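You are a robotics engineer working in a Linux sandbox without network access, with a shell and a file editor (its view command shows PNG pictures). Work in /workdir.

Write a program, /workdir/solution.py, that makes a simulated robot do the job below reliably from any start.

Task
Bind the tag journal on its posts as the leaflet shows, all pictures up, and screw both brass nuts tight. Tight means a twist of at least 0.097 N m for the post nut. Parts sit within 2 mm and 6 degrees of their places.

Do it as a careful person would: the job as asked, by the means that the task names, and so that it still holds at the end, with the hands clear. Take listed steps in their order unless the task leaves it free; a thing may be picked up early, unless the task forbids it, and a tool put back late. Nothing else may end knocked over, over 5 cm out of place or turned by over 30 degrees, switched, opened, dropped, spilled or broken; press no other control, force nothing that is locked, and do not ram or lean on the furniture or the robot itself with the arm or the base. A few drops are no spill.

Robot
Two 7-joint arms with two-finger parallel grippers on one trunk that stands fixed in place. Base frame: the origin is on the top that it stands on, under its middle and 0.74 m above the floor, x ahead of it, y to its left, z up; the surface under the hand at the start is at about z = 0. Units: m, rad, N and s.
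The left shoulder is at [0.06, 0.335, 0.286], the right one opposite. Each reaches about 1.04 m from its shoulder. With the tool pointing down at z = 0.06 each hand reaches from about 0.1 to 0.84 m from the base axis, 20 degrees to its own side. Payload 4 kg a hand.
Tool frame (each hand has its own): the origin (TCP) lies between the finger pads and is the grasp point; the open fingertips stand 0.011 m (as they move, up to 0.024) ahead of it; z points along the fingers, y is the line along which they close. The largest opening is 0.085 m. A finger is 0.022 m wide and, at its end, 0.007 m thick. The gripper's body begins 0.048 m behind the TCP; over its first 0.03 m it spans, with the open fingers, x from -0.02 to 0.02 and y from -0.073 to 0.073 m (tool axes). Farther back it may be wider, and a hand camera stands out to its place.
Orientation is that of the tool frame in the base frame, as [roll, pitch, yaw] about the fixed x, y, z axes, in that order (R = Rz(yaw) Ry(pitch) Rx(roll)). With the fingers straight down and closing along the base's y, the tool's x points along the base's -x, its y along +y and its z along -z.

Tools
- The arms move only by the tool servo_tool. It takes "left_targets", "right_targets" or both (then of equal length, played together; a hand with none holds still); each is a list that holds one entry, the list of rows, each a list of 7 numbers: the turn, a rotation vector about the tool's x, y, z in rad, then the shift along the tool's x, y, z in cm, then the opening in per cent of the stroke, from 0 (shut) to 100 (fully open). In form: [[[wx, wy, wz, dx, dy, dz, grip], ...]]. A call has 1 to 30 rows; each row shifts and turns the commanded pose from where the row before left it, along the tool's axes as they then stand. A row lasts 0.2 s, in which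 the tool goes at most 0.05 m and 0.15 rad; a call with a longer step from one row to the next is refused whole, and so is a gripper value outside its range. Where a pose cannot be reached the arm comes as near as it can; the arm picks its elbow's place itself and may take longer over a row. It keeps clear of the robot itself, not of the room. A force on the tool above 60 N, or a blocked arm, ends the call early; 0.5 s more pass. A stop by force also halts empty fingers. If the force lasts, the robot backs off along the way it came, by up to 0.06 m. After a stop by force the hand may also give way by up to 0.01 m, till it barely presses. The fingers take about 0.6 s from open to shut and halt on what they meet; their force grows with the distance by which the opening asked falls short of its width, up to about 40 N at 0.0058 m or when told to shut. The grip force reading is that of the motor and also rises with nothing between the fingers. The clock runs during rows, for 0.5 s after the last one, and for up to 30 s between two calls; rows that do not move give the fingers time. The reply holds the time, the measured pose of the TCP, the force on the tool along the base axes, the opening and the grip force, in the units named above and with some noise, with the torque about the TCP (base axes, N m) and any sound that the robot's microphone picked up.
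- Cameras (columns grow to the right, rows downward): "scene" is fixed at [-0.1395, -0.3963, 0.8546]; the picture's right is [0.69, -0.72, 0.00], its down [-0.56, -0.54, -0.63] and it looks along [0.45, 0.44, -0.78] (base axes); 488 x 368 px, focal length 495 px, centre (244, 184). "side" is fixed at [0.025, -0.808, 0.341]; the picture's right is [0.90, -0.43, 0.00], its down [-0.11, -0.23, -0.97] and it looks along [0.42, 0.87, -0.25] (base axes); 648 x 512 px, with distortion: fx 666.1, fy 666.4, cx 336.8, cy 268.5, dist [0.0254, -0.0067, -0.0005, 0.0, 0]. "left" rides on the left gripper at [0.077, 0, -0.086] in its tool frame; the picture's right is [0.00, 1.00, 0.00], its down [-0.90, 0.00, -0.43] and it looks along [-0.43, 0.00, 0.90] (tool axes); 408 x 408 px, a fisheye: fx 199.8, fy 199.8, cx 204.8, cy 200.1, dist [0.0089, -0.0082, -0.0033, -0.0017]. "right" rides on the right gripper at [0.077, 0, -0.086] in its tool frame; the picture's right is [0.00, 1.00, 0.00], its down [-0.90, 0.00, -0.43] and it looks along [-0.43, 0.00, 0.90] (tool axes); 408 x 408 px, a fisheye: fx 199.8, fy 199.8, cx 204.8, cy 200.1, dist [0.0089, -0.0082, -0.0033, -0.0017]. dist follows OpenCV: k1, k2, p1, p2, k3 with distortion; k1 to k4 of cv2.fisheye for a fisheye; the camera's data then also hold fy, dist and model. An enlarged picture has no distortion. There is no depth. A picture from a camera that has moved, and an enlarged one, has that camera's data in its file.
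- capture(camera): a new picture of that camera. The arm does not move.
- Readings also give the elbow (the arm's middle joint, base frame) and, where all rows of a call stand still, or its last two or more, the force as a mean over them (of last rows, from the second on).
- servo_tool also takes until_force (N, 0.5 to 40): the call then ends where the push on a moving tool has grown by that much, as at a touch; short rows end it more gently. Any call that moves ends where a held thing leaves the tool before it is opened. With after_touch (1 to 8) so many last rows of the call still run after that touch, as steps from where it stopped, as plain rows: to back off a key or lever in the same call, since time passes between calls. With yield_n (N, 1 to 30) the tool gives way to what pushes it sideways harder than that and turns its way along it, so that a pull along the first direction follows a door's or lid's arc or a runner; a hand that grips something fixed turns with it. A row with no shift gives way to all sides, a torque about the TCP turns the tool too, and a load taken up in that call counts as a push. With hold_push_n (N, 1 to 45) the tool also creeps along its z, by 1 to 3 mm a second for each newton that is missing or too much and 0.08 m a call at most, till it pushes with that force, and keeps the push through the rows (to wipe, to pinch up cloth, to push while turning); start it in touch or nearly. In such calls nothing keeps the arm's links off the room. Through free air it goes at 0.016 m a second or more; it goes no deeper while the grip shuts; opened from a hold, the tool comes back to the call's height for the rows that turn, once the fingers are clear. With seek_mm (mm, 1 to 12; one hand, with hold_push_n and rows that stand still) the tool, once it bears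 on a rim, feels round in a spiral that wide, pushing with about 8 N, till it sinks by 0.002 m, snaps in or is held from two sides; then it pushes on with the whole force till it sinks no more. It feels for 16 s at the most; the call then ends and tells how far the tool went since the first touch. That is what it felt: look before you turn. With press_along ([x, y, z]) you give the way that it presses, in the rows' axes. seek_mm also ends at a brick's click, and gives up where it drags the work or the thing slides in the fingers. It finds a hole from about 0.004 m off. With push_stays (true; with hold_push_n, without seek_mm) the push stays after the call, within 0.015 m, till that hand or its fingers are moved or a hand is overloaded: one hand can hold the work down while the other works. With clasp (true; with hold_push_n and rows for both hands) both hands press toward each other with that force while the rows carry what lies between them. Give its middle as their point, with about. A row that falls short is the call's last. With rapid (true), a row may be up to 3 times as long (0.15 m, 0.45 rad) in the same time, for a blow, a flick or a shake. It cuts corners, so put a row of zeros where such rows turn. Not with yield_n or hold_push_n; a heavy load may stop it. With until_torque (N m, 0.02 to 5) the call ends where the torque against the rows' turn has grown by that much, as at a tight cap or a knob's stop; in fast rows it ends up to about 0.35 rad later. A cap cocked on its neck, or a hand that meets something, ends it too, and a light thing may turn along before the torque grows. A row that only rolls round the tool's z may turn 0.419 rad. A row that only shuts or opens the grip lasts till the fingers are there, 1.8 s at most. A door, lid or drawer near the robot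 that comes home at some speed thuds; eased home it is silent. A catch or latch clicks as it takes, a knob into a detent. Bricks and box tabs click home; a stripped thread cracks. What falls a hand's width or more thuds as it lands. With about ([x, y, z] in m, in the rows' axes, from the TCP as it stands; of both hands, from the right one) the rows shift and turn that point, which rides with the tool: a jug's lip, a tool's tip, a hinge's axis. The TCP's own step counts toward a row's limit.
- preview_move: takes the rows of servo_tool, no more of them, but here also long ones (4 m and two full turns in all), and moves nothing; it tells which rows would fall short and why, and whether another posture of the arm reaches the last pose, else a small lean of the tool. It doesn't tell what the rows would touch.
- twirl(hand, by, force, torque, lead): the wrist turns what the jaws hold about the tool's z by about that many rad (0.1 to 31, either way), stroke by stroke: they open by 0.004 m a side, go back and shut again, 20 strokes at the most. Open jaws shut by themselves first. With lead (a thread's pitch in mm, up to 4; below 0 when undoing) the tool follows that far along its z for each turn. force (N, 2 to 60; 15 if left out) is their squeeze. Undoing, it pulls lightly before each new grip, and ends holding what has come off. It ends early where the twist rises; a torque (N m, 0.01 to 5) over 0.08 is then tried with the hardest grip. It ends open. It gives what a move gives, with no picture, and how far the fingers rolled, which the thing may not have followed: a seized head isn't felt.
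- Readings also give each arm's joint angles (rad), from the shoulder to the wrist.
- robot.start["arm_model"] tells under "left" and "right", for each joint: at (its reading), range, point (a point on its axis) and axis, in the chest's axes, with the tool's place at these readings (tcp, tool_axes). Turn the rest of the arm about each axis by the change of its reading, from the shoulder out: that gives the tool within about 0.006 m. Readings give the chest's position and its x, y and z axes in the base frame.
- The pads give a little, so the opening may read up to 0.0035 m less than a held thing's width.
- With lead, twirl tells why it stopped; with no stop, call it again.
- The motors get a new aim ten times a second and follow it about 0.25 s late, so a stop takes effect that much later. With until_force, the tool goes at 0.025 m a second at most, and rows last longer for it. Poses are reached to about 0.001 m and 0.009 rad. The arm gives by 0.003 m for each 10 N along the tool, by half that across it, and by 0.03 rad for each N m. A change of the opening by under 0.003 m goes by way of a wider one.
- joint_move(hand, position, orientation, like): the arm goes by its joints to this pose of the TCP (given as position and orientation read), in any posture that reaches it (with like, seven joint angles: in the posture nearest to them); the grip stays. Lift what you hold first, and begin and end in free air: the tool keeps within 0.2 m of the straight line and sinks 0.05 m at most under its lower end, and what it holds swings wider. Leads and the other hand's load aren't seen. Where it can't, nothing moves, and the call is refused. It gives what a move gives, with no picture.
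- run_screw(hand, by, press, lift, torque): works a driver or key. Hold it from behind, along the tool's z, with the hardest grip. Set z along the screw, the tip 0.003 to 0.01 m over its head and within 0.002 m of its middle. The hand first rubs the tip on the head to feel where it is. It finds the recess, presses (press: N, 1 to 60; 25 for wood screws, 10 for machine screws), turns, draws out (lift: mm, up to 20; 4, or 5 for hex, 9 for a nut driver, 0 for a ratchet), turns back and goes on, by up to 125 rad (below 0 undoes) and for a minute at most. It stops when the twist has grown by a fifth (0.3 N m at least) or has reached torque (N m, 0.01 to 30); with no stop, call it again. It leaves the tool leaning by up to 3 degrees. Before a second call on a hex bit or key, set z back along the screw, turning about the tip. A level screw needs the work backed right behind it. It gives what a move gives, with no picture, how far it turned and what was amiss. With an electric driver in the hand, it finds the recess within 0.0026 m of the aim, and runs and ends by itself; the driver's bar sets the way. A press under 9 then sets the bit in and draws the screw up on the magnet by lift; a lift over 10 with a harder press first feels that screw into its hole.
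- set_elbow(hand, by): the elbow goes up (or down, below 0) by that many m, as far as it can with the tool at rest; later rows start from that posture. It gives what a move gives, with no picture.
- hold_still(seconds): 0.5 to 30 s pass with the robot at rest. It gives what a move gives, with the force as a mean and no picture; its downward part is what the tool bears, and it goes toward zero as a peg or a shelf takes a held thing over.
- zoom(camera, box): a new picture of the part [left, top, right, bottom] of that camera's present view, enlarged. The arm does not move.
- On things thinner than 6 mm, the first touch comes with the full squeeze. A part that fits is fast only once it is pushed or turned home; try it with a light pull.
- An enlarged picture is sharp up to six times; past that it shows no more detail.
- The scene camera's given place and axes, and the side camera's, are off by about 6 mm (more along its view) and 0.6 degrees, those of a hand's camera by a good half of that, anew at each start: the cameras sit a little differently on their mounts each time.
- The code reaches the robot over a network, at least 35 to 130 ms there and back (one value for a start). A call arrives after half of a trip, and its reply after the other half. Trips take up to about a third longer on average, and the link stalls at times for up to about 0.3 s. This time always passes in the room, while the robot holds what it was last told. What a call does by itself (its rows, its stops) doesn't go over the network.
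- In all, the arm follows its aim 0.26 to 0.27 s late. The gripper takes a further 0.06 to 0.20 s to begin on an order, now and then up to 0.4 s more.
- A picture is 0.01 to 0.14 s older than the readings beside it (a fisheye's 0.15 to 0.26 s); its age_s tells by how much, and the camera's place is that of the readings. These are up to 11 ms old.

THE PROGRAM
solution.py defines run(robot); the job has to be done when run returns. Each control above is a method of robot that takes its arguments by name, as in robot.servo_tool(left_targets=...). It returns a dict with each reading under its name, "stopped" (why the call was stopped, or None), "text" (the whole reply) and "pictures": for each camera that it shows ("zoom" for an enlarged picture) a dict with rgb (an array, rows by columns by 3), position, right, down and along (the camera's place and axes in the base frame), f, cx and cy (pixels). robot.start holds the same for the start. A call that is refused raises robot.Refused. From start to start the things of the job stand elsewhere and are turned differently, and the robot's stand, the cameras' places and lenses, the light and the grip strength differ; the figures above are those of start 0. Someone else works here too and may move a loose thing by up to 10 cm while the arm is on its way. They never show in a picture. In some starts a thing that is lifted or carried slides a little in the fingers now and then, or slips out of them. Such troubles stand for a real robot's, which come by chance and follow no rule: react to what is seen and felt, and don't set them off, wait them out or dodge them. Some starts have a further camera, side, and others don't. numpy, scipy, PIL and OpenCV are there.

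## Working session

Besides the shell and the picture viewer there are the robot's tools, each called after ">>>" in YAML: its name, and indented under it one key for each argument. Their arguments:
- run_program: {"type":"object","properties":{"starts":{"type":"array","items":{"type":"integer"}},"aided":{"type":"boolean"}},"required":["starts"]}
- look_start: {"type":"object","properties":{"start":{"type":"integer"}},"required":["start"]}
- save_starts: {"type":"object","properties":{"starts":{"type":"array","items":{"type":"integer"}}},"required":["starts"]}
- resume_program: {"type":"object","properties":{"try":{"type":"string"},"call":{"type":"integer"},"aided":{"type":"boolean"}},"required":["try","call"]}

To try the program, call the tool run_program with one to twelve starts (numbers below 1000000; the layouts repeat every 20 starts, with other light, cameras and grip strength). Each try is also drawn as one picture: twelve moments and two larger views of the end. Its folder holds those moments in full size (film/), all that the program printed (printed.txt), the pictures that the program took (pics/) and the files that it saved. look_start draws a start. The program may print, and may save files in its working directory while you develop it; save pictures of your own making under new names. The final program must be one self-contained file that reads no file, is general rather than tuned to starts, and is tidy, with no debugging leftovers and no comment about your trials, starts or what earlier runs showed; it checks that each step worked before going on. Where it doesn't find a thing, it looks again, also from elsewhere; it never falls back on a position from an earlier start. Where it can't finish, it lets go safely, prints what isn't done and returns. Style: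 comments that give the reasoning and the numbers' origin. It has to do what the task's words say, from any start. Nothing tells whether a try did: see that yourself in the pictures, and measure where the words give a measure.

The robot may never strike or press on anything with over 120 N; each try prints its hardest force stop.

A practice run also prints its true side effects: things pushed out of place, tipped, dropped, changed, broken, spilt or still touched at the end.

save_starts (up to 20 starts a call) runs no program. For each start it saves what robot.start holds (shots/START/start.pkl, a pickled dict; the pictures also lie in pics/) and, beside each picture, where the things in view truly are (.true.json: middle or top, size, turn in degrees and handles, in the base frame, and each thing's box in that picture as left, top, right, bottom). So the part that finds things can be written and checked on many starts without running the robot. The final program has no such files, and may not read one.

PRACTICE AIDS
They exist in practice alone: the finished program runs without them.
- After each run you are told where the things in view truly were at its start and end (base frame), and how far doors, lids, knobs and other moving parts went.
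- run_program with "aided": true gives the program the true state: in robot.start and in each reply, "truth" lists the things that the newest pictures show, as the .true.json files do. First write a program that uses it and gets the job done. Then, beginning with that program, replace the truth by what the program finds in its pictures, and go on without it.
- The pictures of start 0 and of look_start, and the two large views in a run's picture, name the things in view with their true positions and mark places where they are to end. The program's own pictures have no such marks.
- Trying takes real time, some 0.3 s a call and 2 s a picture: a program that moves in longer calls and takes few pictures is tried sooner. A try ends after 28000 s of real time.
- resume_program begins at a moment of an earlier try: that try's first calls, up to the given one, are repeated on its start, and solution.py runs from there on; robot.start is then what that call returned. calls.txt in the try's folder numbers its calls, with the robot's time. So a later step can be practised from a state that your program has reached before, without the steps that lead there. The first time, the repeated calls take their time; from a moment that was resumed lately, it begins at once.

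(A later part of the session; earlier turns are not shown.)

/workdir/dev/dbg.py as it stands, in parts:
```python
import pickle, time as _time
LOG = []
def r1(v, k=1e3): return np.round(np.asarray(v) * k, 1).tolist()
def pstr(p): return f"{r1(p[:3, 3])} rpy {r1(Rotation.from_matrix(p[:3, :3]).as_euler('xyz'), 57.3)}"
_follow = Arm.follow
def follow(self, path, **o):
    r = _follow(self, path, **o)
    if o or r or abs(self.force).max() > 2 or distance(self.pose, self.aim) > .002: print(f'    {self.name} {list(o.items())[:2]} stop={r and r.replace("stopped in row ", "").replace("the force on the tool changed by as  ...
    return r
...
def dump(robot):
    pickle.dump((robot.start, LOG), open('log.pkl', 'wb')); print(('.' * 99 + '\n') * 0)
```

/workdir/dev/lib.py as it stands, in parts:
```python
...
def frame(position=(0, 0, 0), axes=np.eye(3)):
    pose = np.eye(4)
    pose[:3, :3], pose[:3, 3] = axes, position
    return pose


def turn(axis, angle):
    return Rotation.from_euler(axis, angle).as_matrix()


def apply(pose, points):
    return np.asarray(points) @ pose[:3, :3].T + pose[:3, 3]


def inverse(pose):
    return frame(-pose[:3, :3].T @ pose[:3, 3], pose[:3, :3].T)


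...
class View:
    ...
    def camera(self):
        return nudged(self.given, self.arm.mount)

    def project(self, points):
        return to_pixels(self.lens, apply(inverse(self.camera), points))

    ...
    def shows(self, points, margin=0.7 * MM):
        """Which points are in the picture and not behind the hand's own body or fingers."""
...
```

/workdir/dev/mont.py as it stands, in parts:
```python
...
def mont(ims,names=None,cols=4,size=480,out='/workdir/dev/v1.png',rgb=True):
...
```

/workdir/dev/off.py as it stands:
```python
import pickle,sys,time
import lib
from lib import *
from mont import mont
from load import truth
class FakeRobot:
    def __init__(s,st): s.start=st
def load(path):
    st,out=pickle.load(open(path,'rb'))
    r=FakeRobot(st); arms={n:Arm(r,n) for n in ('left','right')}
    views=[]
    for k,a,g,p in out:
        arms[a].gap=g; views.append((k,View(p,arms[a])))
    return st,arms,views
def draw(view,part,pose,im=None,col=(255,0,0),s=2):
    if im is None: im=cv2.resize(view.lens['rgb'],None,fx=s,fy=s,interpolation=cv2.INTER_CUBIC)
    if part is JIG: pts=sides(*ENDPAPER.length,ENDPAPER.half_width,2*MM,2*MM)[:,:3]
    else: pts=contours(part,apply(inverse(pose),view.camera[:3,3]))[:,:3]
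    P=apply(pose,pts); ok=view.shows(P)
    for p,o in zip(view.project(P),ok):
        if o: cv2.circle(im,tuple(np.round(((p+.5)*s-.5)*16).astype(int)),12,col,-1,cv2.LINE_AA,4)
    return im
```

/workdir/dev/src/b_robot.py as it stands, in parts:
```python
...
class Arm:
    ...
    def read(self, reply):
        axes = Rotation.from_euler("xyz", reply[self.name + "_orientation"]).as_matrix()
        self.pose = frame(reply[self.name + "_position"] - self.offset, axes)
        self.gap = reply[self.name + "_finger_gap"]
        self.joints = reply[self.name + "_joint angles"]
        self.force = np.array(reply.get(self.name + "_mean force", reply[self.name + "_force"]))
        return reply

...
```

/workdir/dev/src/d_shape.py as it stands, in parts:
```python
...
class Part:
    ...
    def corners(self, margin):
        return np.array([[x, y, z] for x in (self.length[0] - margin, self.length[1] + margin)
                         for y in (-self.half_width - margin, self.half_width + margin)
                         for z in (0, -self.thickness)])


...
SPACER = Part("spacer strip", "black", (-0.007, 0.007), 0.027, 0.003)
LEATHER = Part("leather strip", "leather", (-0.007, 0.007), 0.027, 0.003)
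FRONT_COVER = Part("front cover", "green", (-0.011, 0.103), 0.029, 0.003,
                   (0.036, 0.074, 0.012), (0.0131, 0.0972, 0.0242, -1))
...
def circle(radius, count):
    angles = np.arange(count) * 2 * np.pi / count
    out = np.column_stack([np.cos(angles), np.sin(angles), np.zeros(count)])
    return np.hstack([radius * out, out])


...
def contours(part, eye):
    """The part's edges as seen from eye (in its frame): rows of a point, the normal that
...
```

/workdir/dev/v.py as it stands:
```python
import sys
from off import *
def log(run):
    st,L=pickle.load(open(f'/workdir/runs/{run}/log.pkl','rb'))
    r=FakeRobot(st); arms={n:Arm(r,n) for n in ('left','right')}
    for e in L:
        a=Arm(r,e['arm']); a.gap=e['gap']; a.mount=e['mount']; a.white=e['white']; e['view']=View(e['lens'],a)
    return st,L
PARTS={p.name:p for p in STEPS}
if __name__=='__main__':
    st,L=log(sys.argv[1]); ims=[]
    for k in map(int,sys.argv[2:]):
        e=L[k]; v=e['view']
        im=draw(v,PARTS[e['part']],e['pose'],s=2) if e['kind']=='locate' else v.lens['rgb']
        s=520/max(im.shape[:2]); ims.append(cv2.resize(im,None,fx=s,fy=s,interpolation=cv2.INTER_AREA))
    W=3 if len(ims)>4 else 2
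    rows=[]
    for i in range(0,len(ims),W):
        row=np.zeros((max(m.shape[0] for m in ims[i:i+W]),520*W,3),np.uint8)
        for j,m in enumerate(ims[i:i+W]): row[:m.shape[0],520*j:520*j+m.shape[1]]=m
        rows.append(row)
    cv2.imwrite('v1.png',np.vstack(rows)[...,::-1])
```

>>> run_program:
  starts: [3,19,1]

```text
start 3: the program ran to its end; ended at 859 s after 362 calls; force stops 0; side effects: none; picture: runs/020_start3/film.png
truly, at the start (base frame, m): page block middle [0.221, 0.406, 0.019], turned -88.0 degrees; spacer strip middle [0.218, 0.044, 0.018], turned -93.0 degrees; page block middle [0.339, 0.555, 0.019], turned -88.0 degrees; spacer strip middle [0.216, -0.002, 0.018], turned -93.0 degrees; page block middle [0.215, 0.55, 0.019], turned -88.0 degrees; spacer strip middle [0.214, -0.048, 0.018], turned -93.0 degrees; page block middle [0.345, 0.411, 0.019], turned -88.0 degrees; spacer strip middle [0.212, -0.094, 0.018], turned -93.0 degrees; front cover middle [0.338, -0.009, 0.018], turned -93.0 degrees; leather strip middle [0.21, -0.14, 0.018], turned -93.0 degrees; post nut middle [0.412, 0.251, 0.007], turned -124.0 degrees; post nut middle [0.327, -0.227, 0.01], turned -11.0 degrees; spacer board middle [0.274, -0.051, 0.008], turned -93.0 degrees; page board middle [0.28, 0.481, 0.008], turned -88.0 degrees; back cover middle [0.245, 0.195, 0.048], turned -90.0 degrees; leaflet middle [0.553, 0.305, 0.133], turned -91.0 degrees
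truly, at the end (base frame, m): page block middle [0.242, 0.19, 0.032], turned -90.0 degrees; spacer strip middle [0.242, 0.24, 0.048], turned -90.0 degrees; page block middle [0.242, 0.19, 0.039], turned -90.0 degrees; spacer strip middle [0.242, 0.24, 0.041], turned -90.0 degrees; page block middle [0.242, 0.191, 0.046], turned -90.0 degrees; spacer strip middle [0.242, 0.24, 0.034], turned -90.0 degrees; page block middle [0.242, 0.191, 0.053], turned -90.0 degrees; spacer strip middle [0.242, 0.24, 0.055], turned -90.0 degrees; front cover middle [0.242, 0.194, 0.058], turned -90.0 degrees; leather strip middle [0.243, 0.24, 0.061], turned -90.0 degrees; post nut middle [0.412, 0.251, 0.007], turned -124.0 degrees; post nut middle [0.327, -0.227, 0.01], turned -11.0 degrees; leaflet middle [0.553, 0.305, 0.133], turned -91.0 degrees; back cover middle [0.243, 0.194, 0.048], turned -89.0 degrees; binding jig middle [0.243, 0.193, 0.014], turned -89.0 degrees; page board middle [0.28, 0.481, 0.008], turned -88.0 degrees
.
.
.
.
.
.
.
.
.
.
.
.
.
.
.
.
.
.
.
.
.
.
.
.
.
.
.
.
.
.
.
.
.
.
.
.
.
.
.
.
.
.
.
.
.
.
.
.
.
.
.
.
.
.
.
.
.
.
.
.
.
.
.
.
.
.
.
.
.
.
.
.
.
.
.
.
.
.
.
.
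.
.
.
.
.
.
.
.
.
.
.
.
.
.
.
.
.
.
.
.
.
.
.
.
.
.
.
.
.
.
.
.
.
.
.
.
.
.
.
.
.
.
.
.
.
.
.
.
.
.
.
.
.
.
.
.
.
.
.
.
.
.
.
.
.
.
.
.
.
.
.
.
.
.
.
.
.
.
.
.
.
.
.
.
.
.
.
.
.
.
.
.
.
.
.
.
.
.
.
.
.
.
.
.
.
.
.
.
.
.
.
.
.
.
.
.
.
.
.
.
.
.
.
.
.
.
.
.
.
.
.
.
.
.
.
.
.
.
.
.
.
.
.
.
.
.
.
.
.
.
.
.
.
.
.
.
.
.
.
.
.
.
.
.
.
.
.
.
.
.
.
.
.
.
.
.
.
.
.
.
.
.
.
.
.
.
.
.
.
.
.
.
.
.
.
.
.
.
.
.
.
.
.
.
.
.
.
.
.
.
.
.
.
.
.
.
.
.
.
.
.
.
.
.
.
.
.
.
.
.
.
.
.
.
.
.
.
.
.
.
.
.
.
.
.
.
.
.
.
.
.
.
.
.
.
.
.
.
.
.
.
.
.
.
.
.
.
.
.
.
.
.
.
.
.
.
.
.
.
.
.
.
.
.
.
.
.
.
.
.
.
.
.
.
.
.
.
.
.
.
.
.
.
.
.
.
.
.
.
.
.
.
.
.
.
.
.
.
.
.
.
.
.
.
.
.
.
.
.
.
.
.
.
.
.
.
.
.
.
.
.
.
.
.
.
.
.
.
.
.
.
.
.
.
.
.
.
.
.
.
.
.
.
.
.
.
.
.
.
.
.
.
.
.
.
.
.
.
.
.
.
.
.
.
.
.
.
.
.
.
.
.
.
.
.
.
.
.
.
.
.
.
.
.
.
.
.
.
.
.
.
.
.
.
.
.
.
.
.
.
.
.
.
.
.
.
.
.
.
.
.
.
.
.
.
.
.
.
.
.
.
.
.
.
.
.
.
.
.
.
.
.
.
.
.
.
.
.
.
.
.
.
.
.
.
.
.
.
.
.
.
.
.
.
.
.
.
.
.
.
.
.
.
.
.
.
.
.
.
.
.
.
.
.
.
.
.
.
.
.
.
.
.
.
.
.
.
.
.
.
.
.
.
.
.
.
.
.
.
.
.
.
.
.
.
.
.
.
.
.
.
.
.
.
.
.
.
.
.
.
.
.
.
.
.
.
.
.
.
.
.
.
.
.
.
.
.
.
.
.
.
.
.
.
.
.
.
.
.
.
.
.
.
.
.
.
.
.
.
.
.
.
.
.
.
.
.
.
.
.
.
.
.
.
.
.
.
.
.
.
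.
.
.
.
.
.
.
.
.
.
.
.
.
.
.
.
.
.
.
.
.
.
.
.
.
.
.
.
.
.
.
.
.
.
.
.
.
.
.
.
.
.
.
.
.
.
.
.
.
.
.
.
.
.
.
.
.
.
.
.
.
.
.
.
.
.
.
.
.
.
.
.
.
.
.
.
.
.
.
.
.
.
.
.
.
.
.
.
.
.
.
.
.
.
.
.
.
.
.
.
.
.
.
.
.
.
.
.
.
.
.
.
.
.
.
.
.
.
.
.
.
.
.
.
.
.
.
.
.
.
.
.
.
.
.
.
.
.
.
.
.
.
.
.
.
.
.
.
.
.
.
.
.
.
.
.
.
.
.
.
.
.
.
.
.
.
.
.
.
.
.
.
.
.
.
.
.
.
.
.
.
.
.
.
.
.
.
.
.
.
.
.
.
.
.
.
.
.
.
.
.
.
.
.
.
.
.
.
.
.
.
.
.
.
.
.
.
.
.
.
.
.
.
.
.
.
.
.
.
.
.
.
.
.
.
.
.
.
.
.
.
.
.
.
.
.
.
.
.
.
.
.
.
.
.
.
.
.
.
.
.
.
.
.
.
.
.
.
.
.
.
.
.
.
.
.
.
.
.
.
.
.
.
.
.
.
.
.
.
.
.
.
.
.
.
.
.
.
.
.
.
.
.
.
.
.
.
.
.
.
.
.
.
.
.
.
.
.
.
.
.
.
.
.
.
.
.
.
.
.
.
.
.
.
.
.
.
.
.
.
.
.
.
.
.
.
.
.
.
.
.
.
.
.
.
.
.
.
.
.
.
.
.
.
.
.
.
.
.
.
.
.
.
.
.
.
.
.
.
.
.
.
.
.
.
.
.
.
.
.
.
.
.
.
.
.
.
.
.
.
.
.
.
.
.
.
.
.
.
.
.
.
.
.
.
.
.
.
.
.
.
.
.
.
.
.
.
.
.

9 [('spacer strip', 'the spacer strip was not found'), ('spacer strip', 'the spacer strip was not found'), ('leather strip', 'the leather strip does not lie on the stack'), ('leather strip', 'the leather strip was not found'), ('leather strip', 'the leather strip was not found')]

start 19: the program ran to its end; ended at 835 s after 353 calls; force stops 0; side effects: none; picture: runs/020_start19/film.png
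truly, at the start (base frame, m): page block middle [0.218, 0.359, 0.019], turned -91.0 degrees; spacer strip middle [0.22, 0.032, 0.018], turned -90.0 degrees; page block middle [0.345, 0.502, 0.019], turned -91.0 degrees; spacer strip middle [0.22, -0.014, 0.018], turned -90.0 degrees; page block middle [0.221, 0.503, 0.019], turned -91.0 degrees; spacer strip middle [0.22, -0.06, 0.018], turned -90.0 degrees; page block middle [0.342, 0.358, 0.019], turned -91.0 degrees; spacer strip middle [0.22, -0.106, 0.018], turned -90.0 degrees; front cover middle [0.342, -0.015, 0.018], turned -90.0 degrees; leather strip middle [0.22, -0.152, 0.018], turned -90.0 degrees; post nut middle [0.272, -0.08, 0.015], turned 159.0 degrees; post nut middle [0.207, -0.28, 0.01], turned 3.0 degrees; spacer board middle [0.28, -0.06, 0.008], turned -90.0 degrees; back cover middle [0.245, 0.195, 0.048], turned -90.0 degrees; binding jig middle [0.245, 0.195, 0.014], turned -90.0 degrees; leaflet middle [0.553, 0.276, 0.133], turned -88.0 degrees
truly, at the end (base frame, m): page block middle [0.245, 0.191, 0.032], turned -90.0 degrees; spacer strip middle [0.245, 0.241, 0.055], turned -90.0 degrees; page block middle [0.245, 0.19, 0.039], turned -90.0 degrees; spacer strip middle [0.245, 0.24, 0.048], turned -90.0 degrees; page block middle [0.245, 0.19, 0.046], turned -90.0 degrees; spacer strip middle [0.245, 0.24, 0.041], turned -90.0 degrees; page block middle [0.245, 0.19, 0.053], turned -90.0 degrees; spacer strip middle [0.245, 0.24, 0.034], turned -90.0 degrees; front cover middle [0.245, 0.194, 0.058], turned -90.0 degrees; leather strip middle [0.245, 0.24, 0.061], turned -90.0 degrees; post nut middle [0.272, -0.08, 0.015], turned 159.0 degrees; post nut middle [0.207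, -0.28, 0.01], turned 3.0 degrees; leaflet middle [0.553, 0.276, 0.133], turned -88.0 degrees; back cover middle [0.245, 0.194, 0.048], turned -90.0 degrees; binding jig middle [0.245, 0.194, 0.014], turned -90.0 degrees; page board middle [0.281, 0.431, 0.008], turned -91.0 degrees
.
.
.
.
.
.
.
.
.
.
.
.
.
.
.
.
.
.
.
.
.
.
.
.
.
.
.
.
.
.
.
.
.
.
.
.
.
.
.
.
.
.
.
.
.
.
.
.
.
.
.
.
.
.
.
.
.
.
.
.
.
.
.
.
.
.
.
.
.
.
.
.
.
.
.
.
.
.
.
.
.
.
.
.
.
.
.
.
.
.
.
.
.
.
.
.
.
.
.
.
.
.
.
.
.
.
.
.
.
.
.
.
.
.
.
.
.
.
.
.
.
.
.
.
.
.
.
.
.
.
.
.
.
.
.
.
.
.
.
.
.
.
.
.
.
.
.
.
.
.
.
.
.
.
.
.
.
.
.
.
.
.
.
.
.
.
.
.
.
.
.
.
.
.
.
.
.
.
.
.
.
.
.
.
.
.
.
.
.
.
.
.
.
.
.
.
.
.
.
.
.
.
.
.
.
.
.
.
.
.
.
.
.
.
.
.
.
.
.
.
.
.
.
.
.
.
.
.
.
.
.
.
.
.
.
.
.
.
.
.
.
.
.
.
.
.
.
.
.
.
.
.
.
.
.
.
.
.
.
.
.
.
.
.
.
.
.
.
.
.
.
.
.
.
.
.
.
.
.
.
.
.
.
.
.
.
.
.
.
.
.
.
.
.
.
.
.
.
.
.
.
.
.
.
.
.
.
.
.
.
.
.
.
.
.
.
.
.
.
.
.
.
.
.
.
.
.
.
.
.
.
.
.
.
.
.
.
.
.
.
.
.
.
.
.
.
.
.
.
.
.
.
.
.
.
.
.
.
.
.
.
.
.
.
.
.
.
.
.
.
.
.
.
.
.
.
.
.
.
.
.
.
.
.
.
.
.
.
.
.
.
.
.
.
.
.
.
.
.
.
.
.
.
.
.
.
.
.
.
.
.
.
.
.
.
.
.
.
.
.
.
.
.
.
.
.
.
.
.
.
.
.
.
.
.
.
.
.
.
.
.
.
.
.
.
.
.
.
.
.
.
.
.
.
.
.
.
.
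.
.
.
.
.
.
.
.
.
.
.
.
.
.
.
.
.
.
.
.
.
.
.
.
.
.
.
.
.
.
.
.
.
.
.
.
.
.
.
.
.
.
.
.
.
.
.
.
.
.
.
.
.
.
.
.
.
.
.
.
.
.
.
.
.
.
.
.
.
.
.
.
.
.
.
.
.
.
.
.
.
.
.
.
.
.
.
.
.
.
.
.
.
.
.
.
.
.
.
.
.
.
.
.
.
.
.
.
.
.
.
.
.
.
.
.
.
.
.
.
.
.
.
.
.
.
.
.
.
.
.
.
.
.
.
.
.
.
.
.
.
.
.
.
.
.
.
.
.
.
.
.
.
.
.
.
.
.
.
.
.
.
.
.
.
.
.
.
.
.
.
.
.
.
.
.
.
.
.
.
.
.
.
.
.
.
.
.
.
.
.
.
.
.
.
.
.
.
.
.
.
.
.
.
.
.
.
.
.
.
.
.
.
.
.
.
.
.
.
.
.
.
.
.
.
.
.
.
.
.
.
.
.
.
.
.
.
.
.
.
.
.
.
.
.
.
.
.
.
.
.
.
.
.
.
.
.
.
.
.
.
.
.
.
.
.
.
.
.
.
.
.
.
.
.
.
.
.
.
.
.
.
.
.
.
.
.
.
.
.
.
.
.
.
.
.
.
.
.
.
.
.
.
.
.
.
.
.
.
.
.
.
.
.
.
.
.
.
.
.
.
.
.
.
.
.
.
.
.
.
.
.
.
.
.
.
.
.
.
.
.
.
.
.
.
.
.
.
.
.
.
.
.
.
.
.
.
.
.
.
.
.
.
.
.
.
.
.
.
.
.
.
.
.
.
.
.
.
.
.
.
.
.
.
.
.
.
.
.
.
.
.
.
.
.
.
.
.
.
.
.
.
.
.
.
.
.
.
.
.
.
.
.
.
.
.
.
.
.
.
.
.
.
.
.
.
.
.
.
.
.
.
.
.
.
.
.
.
.
.
.
.
.
.
.
.
.
.
.
.
.
.
.
.
.
.
.
.
.
.
.
.
.
.
.
.
.
.
.
.
.
.
.
.
.
.
.
.
.
.
.
.
.
.
.
.
.
.
.
.
.
.
.
.
.
.
.
.
.
.
.
.
.
.
.
.
.
.
.
.
.
.
.
.
.
.
.
.
.
.
.
.
.
.
.
.
.
.
.
.
.
.
.
.
.
.
.
.
.
.
.
.
.
.
.
.
.
.
.
.
.
.
.
.
.
.
.
.
.
.
.
.
.
.
.
.
.
.
.
.
.
.
.
.
.
.
.
.
.
.
.
.
.
.
.
.
.
.
.
.
.
.
.
.
.
.
.
.
.
.
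.
.
.
.
.
.
.
.
.
.
.
.
.
.
.
.
.
.
.
.
.
.
.
.
.
.
.
.
.
.
.
.
.
.
.
.
.
.
.
.
.
.
.
.
.
.
.
.
.
.
.
.
.
.
.
.
.
.
.
.
.
.
.
.
.
.
.
.
.
.
.
.
.
.
.
.
.

9 [('spacer strip', 'the spacer strip was not found'), ('leather strip', 'the leather strip does not lie on the stack'), ('leather strip', 'the leather strip was not found'), ('leather strip', 'the leather strip was not found')]

start 1: the program ran to its end; ended at 613 s after 252 calls; force stops 0; side effects: none; picture: runs/020_start1/film.png
truly, at the start (base frame, m): page block middle [0.22, 0.302, 0.019], turned -89.0 degrees; spacer strip middle [0.22, -0.068, 0.018], turned -90.0 degrees; page block middle [0.342, 0.448, 0.019], turned -89.0 degrees; spacer strip middle [0.22, -0.114, 0.018], turned -90.0 degrees; page block middle [0.218, 0.446, 0.019], turned -89.0 degrees; spacer strip middle [0.22, -0.16, 0.018], turned -90.0 degrees; page block middle [0.344, 0.304, 0.019], turned -89.0 degrees; spacer strip middle [0.22, -0.206, 0.018], turned -90.0 degrees; front cover middle [0.342, -0.115, 0.018], turned -90.0 degrees; leather strip middle [0.22, -0.252, 0.018], turned -90.0 degrees; post nut middle [0.139, -0.038, 0.007], turned 65.0 degrees; post nut middle [0.391, -0.269, 0.015], turned -173.0 degrees; spacer board middle [0.28, -0.16, 0.008], turned -90.0 degrees; leaflet middle [0.535, 0.108, 0.133], turned -89.0 degrees; back cover middle [0.245, 0.095, 0.048], turned -90.0 degrees; binding jig middle [0.245, 0.095, 0.014], turned -90.0 degrees
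truly, at the end (base frame, m): page block middle [0.244, 0.091, 0.032], turned -91.0 degrees; spacer strip middle [0.245, 0.141, 0.048], turned -90.0 degrees; page block middle [0.245, 0.091, 0.039], turned -91.0 degrees; spacer strip middle [0.245, 0.141, 0.034], turned -91.0 degrees; page block middle [0.245, 0.091, 0.046], turned -90.0 degrees; spacer strip middle [0.245, 0.141, 0.041], turned -91.0 degrees; page block middle [0.245, 0.091, 0.053], turned -90.0 degrees; spacer strip middle [0.245, 0.14, 0.055], turned -90.0 degrees; front cover middle [0.245, 0.094, 0.058], turned -90.0 degrees; leather strip middle [0.245, 0.141, 0.061], turned -90.0 degrees; post nut middle [0.139, -0.038, 0.007], turned 65.0 degrees; post nut middle [0.391, -0.269, 0.015], turned -173.0 degrees; back cover middle [0.245, 0.095, 0.048], turned -90.0 degrees; binding jig middle [0.245, 0.095, 0.014], turned -90.0 degrees; page board middle [0.281, 0.375, 0.008], turned -89.0 degrees; leaflet middle [0.535, 0.108, 0.133], turned -89.0 degrees

.
.
.
.
.
.
.
.
.
.
.
.
.
.
.
.
.
.
.
.
.
.
.
.
.
.
.
.
.
.
.
.
.
.
.
.
.
.
.
.
.
.
.
.
.
.
.
.
.
.
.
.
.
.
.
.
.
.
.
.
.
.
.
.
.
.
.
.
.
.
.
.
.
.
.
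.
.
.
.
.
.
.
.
.
.
.
.
.
.
.
.
.
.
.
.
.
.
.
.
.
.
.
.
.
.
.
.
.
.
.
.
.
.
.
.
.
.
.
.
.
.
.
.
.
.
.
.
.
.
.
.
.
.
.
.
.
.
.
.
.
.
.
.
.
.
.
.
.
.
.
.
.
.
.
.
.
.
.
.
.
.
.
.
.
.
.
.
.
.
.
.
.
.
.
.
.
.
.
.
.
.
.
.
.
.
.
.
.
.
.
.
.
.
.
.
.
.
.
.
.
.
.
.
.
.
.
.
.
.
.
.
.
.
.
.
.
.
.
.
.
.
.
.
.
.
.
.
.
.
.
.
.
.
.
.
.
.
.
.
.
.
.
.
.
.
.
.
.
.
.
.
.
.
.
.
.
.
.
.
.
.
.
.
.
.
.
.
.
.
.
.
.
.
.
.
.
.
.
.
.
.
.
.
.
.
.
.
.
.
.
.
.
.
.
.
.
.
.
.
.
.
.
.
.
.
.
.
.
.
.
.
.
.
.
.
.
.
.
.
.
.
.
.
.
.
.
.
.
.
.
.
.
.
.
.
.
.
.
.
.
.
.
.
.
.
.
.
.
.
.
.
.
.
.
.
.
.
.
.
.
.
.
.
.
.
.
.
.
.
.
.
.
.
.
.
.
.
.
.
.
.
.
.
.
.
.
.
.
.
.
.
.
.
.
.
.
.
.
.
.
.
.
.
.
.
.
.
.
.
.
.
.
.
.
.
.
.
.
.
.
.
.
.
.
.
.
.
.
.
.
.
.
.
.
.
.
.
.
.
.
.
.
.
.
.
.
.
.
.
.
.
.
.
.
.
.
.
.
.
.
.
.
.
.
.
.
.
.
.
.
.
.
.
.
.
.
.
.
.
.
.
.
.
.
.
.
.
.
.
.
.
.
.
.
.
.
.
.
.
.
.
.
.
.
.
.
.
.
.
.
.
.
.
.
.
.
.
.
.
.
.
.
.
.
.
.
.
.
.
.
.
.
.
.
.
.
.
.
.
.
.
.
.
.
.
.
.
.
.
.
.
.
.
.
.
.
.
.
.
.
.
.
.
.
.
.
.
.
.
.
.
.
.
.
.
.
.
.
.
.
.
.
.
.
.
.
.
.
.
.
.
.
.
.
.
.
.
.
.
.
.
.
.
.
.
.
.
.
.
.
.
.
.
.
.
.
.
.
.
.
.
.
.
.
.
.
.
.
.
.
.
.
.
.
.
.
.
.
.
.
.
.
.
.
.
.
.
.
.
.
.
.
.
.
.
.
.
.
.
.
.
.
.
.
.
.
.
.
.
.
.
.
.
.
.
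.
.
.
.
.
.
.
.
.
.
.
.
.
.
.
.
.
.
.
.
.
.
.
.
.
.
.
.
.
.
.
.
.
.
.
.
.
.
.
.
.
.
.
.
.
.
.
.
.
.
.
.
.
.
.
.
.
.
.
.
.
.
.
.
.
.
.
.
.
.
.
.
.
.
.
.
.
.
.
.
.
.
.
.
.
.
.
.
.
.
.
.
.
.
.
.
.
.
.
.
.
.
.
.
.
.
.
.
.
.
.
.
.
.
.
.
.
.
.
.
.
.
.
.
.
.
.
.
.
.
.
.
.
.
.
.
.
.
.
.
.
.
.
.
.
.
.
.
.
.
.
.
.
.
.
.
.
.
.
.
.
.
.
.
.
.
.
.
.
.
.
.
.
.
.
.
.
.
.
.
.
.
.
.
.
.
.
.
.
.
.
.
.
.
.
.
.
.
.
.
.
.
.
.
.
.
.
.
.
.
.
.
.
.
.
.
.
.
.
.
.
.
.
.
.
.
.
.
.
.
.
.
.
.
.
.
.
.
.
.
.
.
.
.
.
.
.
.
.
.
.
.
.
.
.
.
.
.
.
.
.
.
.
.
.
.
.
.
.
.
.
.
.
.
.
.
.
.
.
.
.
.
.
.
.
.
.
.
.
.
.
.
.
.
.
.
.
.
.
.
.
.
.
.
.
.
.
.
.
.
.
.
.
.
.
.
.
.
.
.
.
.
.
.
.
.
.
.
.
.
.
.
.
.
.
.
.
.
.
.
.
.
.
.
.
.
.
.
.
.
.
.
.
.
.
.
.
.
.
.
.
.
.
.
.
.
.
.
.
.
.
.
.
.
.
.
.
.
.
.
.
.
.
.
.
.
.
.
.
.
.
.
.
.
.
.
.
.
.
.
.
.
.
.
.
.
.
.
.
.
.
.
.
.
.
.
.
.
.
.
.
.
.
.
.
.
.
.
.
.
.
.
.
.
.
.
.
.
.
.
.
.
.
.
.
.
.
.
.
.
.
.
.
.
.
.
.
.
.
.
.
.
.
.
.
.
.
.
.
.
.
.
.
.
.
.
.
.
.
.
.
.
.
.
.
.
.
.
.
.
.
.
.
.
.
.
.
.
.
.
.
.
.
.
.
.
.
.
.
.
.
.
.
.
.
.
.
.
.
.
.
.
.
.
.
.
.
.
.
.
.
.
.
.
.
.
.
.
.
.
.
.
.
.
.
.
.
.
.
.
.
.
.
.
.
.
.
.
.
.
.
.
.
.
.
.
.
.
.
.
.

10 []
```

```bash
cd /workdir/dev; python3 - <<'E'
p='dbg.py'; s=open(p).read()
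s=s.replace("LOG = []\n","LOG = []\nimport builtins as _b\n_dbg = open('debug.txt', 'w')\ndef print(*a):\n    _b.print(*a, file=_dbg, flush=True)\n    if not str(a[0]).startswith((' ', 'survey', 'calib', '--')): _b.print(str(' '.join(map(str, a)))[:160])\n",1)
s=s.replace("; print(('.' * 99 + '\\n') * 0)","")
open(p,'w').write(s)
E
for r in 020_start3 020_start19 020_start1; do echo == $r; grep -h "calibrate" ../runs/$r/printed.txt; echo wiggles $(grep -c "  wiggle" ../runs/$r/printed.txt); grep -E "q=0\.[0-6]|NO COLOUR|TROUBLE" ../runs/$r/printed.txt | cut -c1-150; done; grep -v "^\.$" ../runs/020_start1/printed.txt | sed -n '5,32p' | cut -c1-170
```

```text
== 020_start3
calibrate right 7 0.97 [0.6, -1.0, 0.2, -2.4, -1.5, -2.5] [244.9, 148.3, 30.1] rpy [0.0, 0.0, 90.0]
calibrate left 4 0.99 [1.6, 2.1, -1.4, 3.8, 2.6, -1.6] [244.5, 149.3, 29.2] rpy [0.0, 0.0, 90.3]
wiggles 13
  fit#21+1 right pink p q=0.27 [220.0, 419.2, 20.8] rpy [-0.0, -0.0, -87.7] | d [0.3, -0.1, 1.8] rpy [-0.0, -0.0, 2.3]
  fit#22+1 right pink p q=0.30 [219.1, 417.8, 12.0] rpy [-10.4, -17.2, -85.7] | d [1.7, -0.9, -7.0] rpy [-10.4, -17.2, 4.3]
  fit#23+1 left pink p q=0.47 [220.5, 401.2, 19.0] rpy [0.1, -0.1, 92.7] | d [-5.8, -2.0, -0.0] rpy [0.1, -0.1, 2.7]
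  fit#24+1 left pink p q=0.45 [219.1, 398.3, 15.2] rpy [2.6, -3.1, 91.0] | d [-8.7, -0.6, -3.8] rpy [2.6, -3.1, 1.0]
  fit#25+1 right pink p q=0.64 [218.7, 455.0, 20.7] rpy [-0.2, -0.1, -87.7] | d [-12.6, 2.2, 1.7] rpy [-0.2, -0.1, -5.2]
  fit#31+2 right spacer q=0.41 [211.3, -94.7, 19.4] rpy [0.5, 0.7, 87.6] | d [-2.7, -1.2, 8.6] rpy [-8.0, 0.3, -2.2]
  fit#33+2 right spacer q=0.50 [211.3, -94.8, 19.1] rpy [0.6, -6.2, 87.4] | d [-2.8, -1.3, 8.3] rpy [-8.0, -6.5, -1.3]
  fit#36+2 right spacer q=0.57 [213.9, -48.8, 19.8] rpy [0.2, -0.1, 87.5] | d [1.1, 1.8, -3.9] rpy [3.4, 0.0, 0.9]
  fit#39+1 right pink p q=0.68 [243.4, 239.5, 33.6] rpy [-0.0, -0.3, -89.9] | d [0.0, -0.9, -0.6] rpy [-0.0, -0.3, 0.2]
  fit#47+2 right spacer q=0.63 [216.3, -3.1, 20.8] rpy [-0.1, 3.3, 87.3] | d [0.7, 0.6, -2.3] rpy [2.3, 3.4, 0.7]
  fit#50+1 right yellow q=0.68 [242.5, 238.5, 41.1] rpy [0.1, -0.0, -90.0] | d [0.8, -0.7, -0.1] rpy [0.1, -0.0, -0.1]
  fit#58+2 right spacer q=0.63 [217.9, 42.9, 20.1] rpy [0.5, 2.4, 87.4] | d [0.9, 1.2, -3.2] rpy [3.1, 2.5, 0.6]
  fit#61+1 right blue p q=0.68 [241.9, 239.4, 47.8] rpy [0.0, -0.1, -90.6] | d [-0.3, 0.3, -0.4] rpy [0.0, -0.1, -0.2]
  fit#68+1 left spacer q=0.35 [342.5, 625.4, -2.2] rpy [16.6, -1.0, 96.8] | d [5.6, 2.1, -21.2] rpy [16.6, -1.0, 6.8]
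  fit#69+1 left spacer q=0.35 [354.0, 621.0, 14.1] rpy [-3.1, -14.4, 92.5] | d [1.2, -9.4, -4.9] rpy [-3.1, -14.4, 2.5]
TROUBLE the spacer strip was not found
  fit#81+2 right spacer q=0.54 [211.7, -94.8, 20.3] rpy [-0.3, 0.3, 87.4] | d [-3.0, -1.4, 9.6] rpy [-9.5, -0.2, -2.5]
  fit#83+2 right spacer q=0.55 [211.7, -94.8, 20.1] rpy [-0.2, -2.7, 87.4] | d [-3.0, -1.4, 9.4] rpy [-9.4, -3.2, -2.1]
TROUBLE the spacer strip was not found
  fit#96+2 right spacer q=0.55 [211.6, -94.9, 20.1] rpy [0.1, 0.3, 87.4] | d [-2.9, -1.6, 9.4] rpy [-8.5, -0.1, -2.4]
  fit#98+2 right spacer q=0.55 [211.6, -94.9, 19.9] rpy [0.2, -4.2, 87.3] | d [-2.9, -1.5, 9.2] rpy [-8.4, -4.6, -1.8]
  fit#101+1 right orange q=0.69 [241.6, 239.2, 54.5] rpy [0.1, -0.1, -90.5] | d [0.3, -0.4, -0.6] rpy [0.1, -0.1, -0.3]
  fit#104+2 right front  q=0.69 [339.9, 36.7, 20.5] rpy [0.2, 0.2, -92.5] | d [-0.8, 0.6, 1.6] rpy [0.2, 0.5, 0.0]
  fit#109+2 right leathe q=0.54 [209.7, -140.9, 20.8] rpy [-0.1, -1.0, 87.4] | d [-3.0, -2.4, 8.9] rpy [-6.2, -0.8, -1.6]
  fit#111+2 right leathe q=0.55 [209.8, -140.8, 21.0] rpy [-0.3, 2.6, 87.3] | d [-2.9, -2.4, 9.1] rpy [-6.4, 2.7, -2.1]
  fit#114+1 right front  q=0.49 [242.1, 239.7, 59.8] rpy [0.6, -0.1, -90.2] | d [-0.3, -0.3, -1.3] rpy [0.6, -0.1, 0.2]
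TROUBLE the leather strip does not lie on the stack
TROUBLE the leather strip was not found
TROUBLE the leather strip was not found
== 020_start19
calibrate right 7 0.94 [0.3, -0.7, 2.4, -0.8, -7.0, -2.1] [244.1, 148.7, 29.2] rpy [0.0, 0.0, 90.0]
calibrate left 4 0.99 [1.5, 1.0, -1.4, 1.2, 6.3, -8.5] [245.8, 148.9, 29.4] rpy [0.0, 0.0, 90.4]
wiggles 11
  fit#22+2 right pink p q=0.66 [218.4, 408.8, 19.6] rpy [-0.6, -0.0, -91.0] | d [0.0, -0.2, 0.2] rpy [-0.5, 0.3, -0.0]
  fit#27+2 right spacer q=0.55 [219.3, -106.2, 18.9] rpy [0.0, 0.7, 90.0] | d [-2.8, -1.5, 8.9] rpy [-8.6, 0.5, -2.3]
  fit#29+2 right spacer q=0.58 [219.3, -106.3, 18.8] rpy [0.1, -2.7, 89.9] | d [-2.8, -1.4, 8.7] rpy [-8.5, -3.0, -1.9]
  fit#37+1 left yellow q=0.65 [244.7, 240.1, 83.3] rpy [-0.1, -0.5, -89.6] | d [0.8, -0.1, 0.6] rpy [-0.3, -0.6, 0.4]
  fit#40+2 right spacer q=0.62 [219.8, -60.3, 19.8] rpy [-0.8, -0.4, 90.0] | d [0.8, 0.8, -2.7] rpy [2.3, -0.3, 0.9]
  fit#46+2 left blue p q=0.67 [222.1, 553.0, 20.9] rpy [0.5, -0.1, -90.5] | d [-0.7, 0.4, 0.9] rpy [0.3, 0.3, -0.1]
  fit#61+1 left blue p q=0.67 [244.5, 239.5, 83.5] rpy [-1.1, -0.1, -90.0] | d [1.3, 0.4, -0.2] rpy [-1.1, 0.1, -0.1]
  fit#64+2 right spacer q=0.65 [219.5, -14.1, 19.0] rpy [0.1, 0.1, 89.9] | d [0.9, 1.2, -3.2] rpy [2.6, 0.1, 0.5]
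  fit#70+2 left orange q=0.61 [343.3, 407.1, 20.5] rpy [-0.1, -0.1, -90.5] | d [0.5, 0.0, -0.0] rpy [0.0, 0.1, -0.0]
  fit#72+1 left orange q=0.69 [246.1, 239.1, 82.6] rpy [-0.4, -0.9, -88.6] | d [-0.3, -0.0, 0.5] rpy [-0.4, -0.8, 1.2]
  fit#74+1 left spacer q=0.32 [361.0, 566.5, 16.0] rpy [0.0, -0.0, 89.3] | d [2.1, -6.1, -3.0] rpy [0.0, -0.0, -0.7]
  fit#75+1 left spacer q=0.34 [364.7, 566.8, 14.2] rpy [-1.3, -5.3, 89.2] | d [2.4, -9.9, -4.8] rpy [-1.3, -5.3, -0.8]
TROUBLE the spacer strip was not found
  fit#90+1 right orange q=0.68 [244.8, 239.6, 53.3] rpy [0.4, 0.0, -90.2] | d [0.2, 0.2, -0.9] rpy [0.4, 0.0, 0.1]
  fit#98+2 right leathe q=0.58 [219.7, -152.1, 20.1] rpy [-0.8, 3.1, 89.9] | d [-2.0, -2.4, 7.0] rpy [-4.6, 3.0, -1.4]
  fit#101+1 right front  q=0.48 [243.9, 240.4, 60.9] rpy [-2.8, 0.7, -90.3] | d [-1.4, -1.0, 0.8] rpy [-2.8, 0.7, -0.1]
TROUBLE the leather strip does not lie on the stack
TROUBLE the leather strip was not found
TROUBLE the leather strip was not found
== 020_start1
calibrate right 7 0.97 [4.2, -2.4, 8.5, -0.3, -6.4, -6.1] [245.1, 48.4, 29.7] rpy [0.0, 0.0, 90.0]
calibrate left 6 0.98 [-0.4, -2.8, 4.4, 0.5, -0.7, -0.5] [245.1, 49.7, 27.7] rpy [0.0, 0.0, 90.0]
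wiggles 6
  fit#29+2 left spacer q=0.54 [220.1, -113.1, 17.2] rpy [0.3, 0.7, 90.1] | d [-2.7, -1.5, 8.6] rpy [-7.7, 0.5, -2.4]
  fit#31+2 left spacer q=0.56 [220.0, -113.1, 16.9] rpy [0.5, -3.6, 90.0] | d [-2.8, -1.4, 8.3] rpy [-7.5, -3.8, -1.9]
  fit#42+2 right spacer q=0.60 [220.5, -160.6, 19.9] rpy [0.3, -0.5, 90.1] | d [-3.4, -1.4, 5.6] rpy [-5.5, -8.9, -1.8]
  fit#53+2 left spacer q=0.64 [220.3, -67.1, 17.5] rpy [0.1, 0.0, 90.1] | d [1.0, 1.4, -3.3] rpy [2.9, 0.1, 0.8]
  fit#64+2 left spacer q=0.62 [220.5, -205.0, 17.5] rpy [0.0, 0.2, 90.0] | d [0.7, 0.7, -2.4] rpy [2.1, 0.3, 0.7]
  fit#75+2 left leathe q=0.53 [219.3, -251.0, 16.7] rpy [-1.5, -0.8, 89.8] | d [-0.6, -1.4, 5.5] rpy [-5.7, 7.7, -1.4]
  fit#77+2 left leathe q=0.53 [219.2, -251.0, 16.6] rpy [-1.5, -0.7, 89.8] | d [-0.6, -1.4, 5.4] rpy [-5.6, 7.8, -1.4]
  fit#79+1 left leathe q=0.67 [223.7, -246.0, 6.7] rpy [-0.0, 0.0, 90.3] | d [1.8, 30.7, -12.3] rpy [-0.0, 0.0, 15.3]
  fit#80+2 left leathe q=0.45 [219.6, -251.0, 17.5] rpy [-2.5, -0.8, 90.1] | d [-4.9, 4.1, 10.8] rpy [-2.5, -0.9, -0.2]
  fit#82+2 left leathe q=0.43 [219.6, -251.0, 17.5] rpy [-2.6, -1.3, 90.1] | d [-5.0, 4.1, 10.8] rpy [-2.5, -1.3, -0.2]
  fit#84+1 left leathe q=0.53 [207.3, -250.0, 12.1] rpy [-5.3, -0.7, 89.2] | d [0.7, -19.4, -6.9] rpy [-5.3, -0.7, -15.8]
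  fit#86+2 left leathe q=0.55 [220.1, -251.3, 17.8] rpy [-0.9, -10.1, 90.0] | d [-0.1, 0.1, -0.2] rpy [-0.4, -9.0, 0.0]
  fit#91+1 left front  q=0.61 [244.9, 141.8, 58.5] rpy [1.1, 0.1, -89.8] | d [0.0, -0.3, -0.2] rpy [1.1, 0.1, 0.2]
  fit#23+1 right pink p q=0.90 [219.5, 350.5, 20.0] rpy [-0.1, -0.4, -89.1] | d [3.9, -2.7, 1.0] rpy [-0.1, -0.4, 0.9]
  fit#24+2 right pink p q=0.95 [219.7, 350.7, 20.5] rpy [0.2, -0.3, -89.1] | d [-0.2, 0.2, 0.5] rpy [0.2, 0.1, -0.0]
    right [('until_force', 3)] stop=None at [220.0, 345.4, 31.0] aim-err [0.2, -0.3, -0.3] goal [219.8, 345.7, 31.3] F [0.1 0.8 0.5] gap 0.0659
    gap asked 0.0000 got 0.0541 F [-0.09  0.21  0.2 ] at [220.2, 345.6, 33.9] aim-err [0.4, -0.1, -0.3]
  fit#26+1 right pink p q=0.93 [245.6, 140.8, 83.4] rpy [0.1, 0.0, -89.7] | d [0.0, 0.2, 0.2] rpy [-0.2, 0.2, -0.1]
    right [('until_force', 3)] stop=12 (right hand): TOUCH at [245.3, 135.3, 77.6] aim-err [0.3, -0.3, 0.0] goal [245.0, 135.6, 46.3] F [ 0.3 -0.8  1.3] gap 0.0541
    wiggle [0.0, -1.8, 0.0] -> [245.2, 135.6, 75.8] F [ 0.1  0.4 -0.4]
    right [('until_force', 3)] stop=15 (right hand): TOUCH at [244.6, 134.9, 50.1] aim-err [-0.4, -0.7, 0.0] goal [245.0, 135.6, 46.3] F [ 0.7 -1.   2. ] gap 0.0541
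    gap asked 0.0641 got 0.0641 F [-0.07  0.03 -0.06] at [244.6, 134.9, 50.0] aim-err [-0.4, -0.7, -0.1]
  fit#27+1 right pink p q=0.90 [244.8, 139.9, 33.5] rpy [-0.0, -0.2, -89.8] | d [0.5, -0.3, -0.3] rpy [-0.0, -0.2, 0.2]
spacer strip
  fit#28+1 left spacer q=0.75 [217.3, -110.5, 8.9] rpy [8.0, -0.0, 92.4] | d [3.3, 3.5, -10.1] rpy [8.0, -0.0, 2.4]
  fit#29+2 left spacer q=0.54 [220.1, -113.1, 17.2] rpy [0.3, 0.7, 90.1] | d [-2.7, -1.5, 8.6] rpy [-7.7, 0.5, -2.4]
  fit#31+2 left spacer q=0.56 [220.0, -113.1, 16.9] rpy [0.5, -3.6, 90.0] | d [-2.8, -1.4, 8.3] rpy [-7.5, -3.8, -1.9]
    left [('until_force', 3)] stop=None at [220.1, -114.1, 35.6] aim-err [-0.1, 0.2, 0.1] goal [220.2, -114.3, 35.5] F [ 0.7  0.2 -0.9] gap 0.0262
    gap asked 0.0000 got 0.0138 F [0.   0.   0.07] at [220.1, -114.3, 35.8] aim-err [-0.1, -0.0, -0.3]
  fit#33+1 left spacer q=0.89 [245.6, 141.9, 84.9] rpy [-2.1, 3.2, 89.9] | d [0.9, -1.2, 2.5] rpy [-1.9, 3.3, -0.1]
    left [('until_force', 3)] stop=12 (left hand): TOUCH at [244.6, 139.7, 80.1] aim-err [0.5, 0.2, 0.0] goal [244.1, 139.5, 50.2] F [-0.7 -0.4  0.2] gap 0.0138
    left [] stop=None at [244.7, 139.8, 79.9] aim-err [0.6, 0.3, 1.5] goal [244.1, 139.5, 78.4] F [-0.2  0.7  6.5] gap 0.0138
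    wiggle [-0.0, 1.8, 0.0] -> [244.7, 139.8, 79.9] F [-0.2  0.7  6.5]
    left [('until_force', 3)] stop=2 (left hand): TOUCH at [244.7, 139.9, 79.4] aim-err [0.6, 0.4, 0.0] goal [244.1, 139.5, 50.2] F [ 0.  -0.7  0.1] gap 0.0138
    wiggle [-1.9, 0.7, 0.0] -> [244.0, 139.9, 78.1] F [1.5 0.1 0.8]
    left [('until_force', 3)] stop=12 (left hand): TOUCH at [244.2, 139.8, 57.7] aim-err [0.1, 0.3, 0.0] goal [244.1, 139.5, 50.2] F [-0.2  0.1  1. ] gap 0.0138
    gap asked 0.0238 got 0.0242 F [-0.16  0.03  0.3 ] at [244.2, 139.8, 57.7] aim-err [0.1, 0.3, 0.0]
  fit#34+1 left pink p q=0.77 [243.9, 141.4, 31.7] rpy [0.5, -0.1, -90.0] | d [-0.1, -0.9, 0.0] rpy [0.5, -0.1, -0.2]
  fit#35+1 left spacer q=0.75 [242.2, 141.5, 32.1] rpy [0.6, -0.0, -90.0] | d [-0.1, -1.8, -2.6] rpy [0.6, -0.0, -0.0]
yellow page block
  fit#36+1 left yellow q=0.99 [341.3, 497.6, 18.9] rpy [-0.3, -0.0, -89.1] | d [2.6, -2.4, -0.1] rpy [-0.3, -0.0, 0.9]
```

```bash
cd /workdir/dev; cat > o14.py <<'E'
from v import *
def crop(e,part,pose,margin=.006,size=560):
    v=e['view']; px=v.project(apply(pose,part.corners(margin))); lo=px.min(0); hi=px.max(0); c=(lo+hi)/2; h=(hi-lo).max()/2; s=size/(2*h)
    M=np.array([[s,0,-(c[0]-h)*s],[0,s,-(c[1]-h)*s]]); im=cv2.warpAffine(v.lens['rgb'],M,(size,size),flags=cv2.INTER_CUBIC)
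    im=np.clip((im/255.)**.7*255,0,255).astype(np.uint8)
    P=apply(pose,contours(part,apply(inverse(pose),v.camera[:3,3]))[:,:3]); ok=v.shows(P)
    for p in v.project(P[ok]): cv2.circle(im,tuple(np.round((M@[*p,1])*16).astype(int)),14,(0,255,255),-1,cv2.LINE_AA,4)
    return im
if __name__=='__main__':
    st,L=log('020_start1'); ims=[]
    tr=frame([.2201,-.1131,.0175],turn('z',np.pi/2))
    for k in (29,30): ims.append(crop(L[k],SPACER,tr))
    for k in (33,35): ims.append(crop(L[k],SPACER,L[k]['pose']))
    ims.append(crop(L[86],LEATHER,frame([.220,-.2511,.0175],turn('z',np.pi/2))))
    ims.append(crop(L[91],FRONT_COVER,L[91]['pose']))
    mont(ims,cols=3,size=560)
E
python3 o14.py
```

```text
(no output)
```

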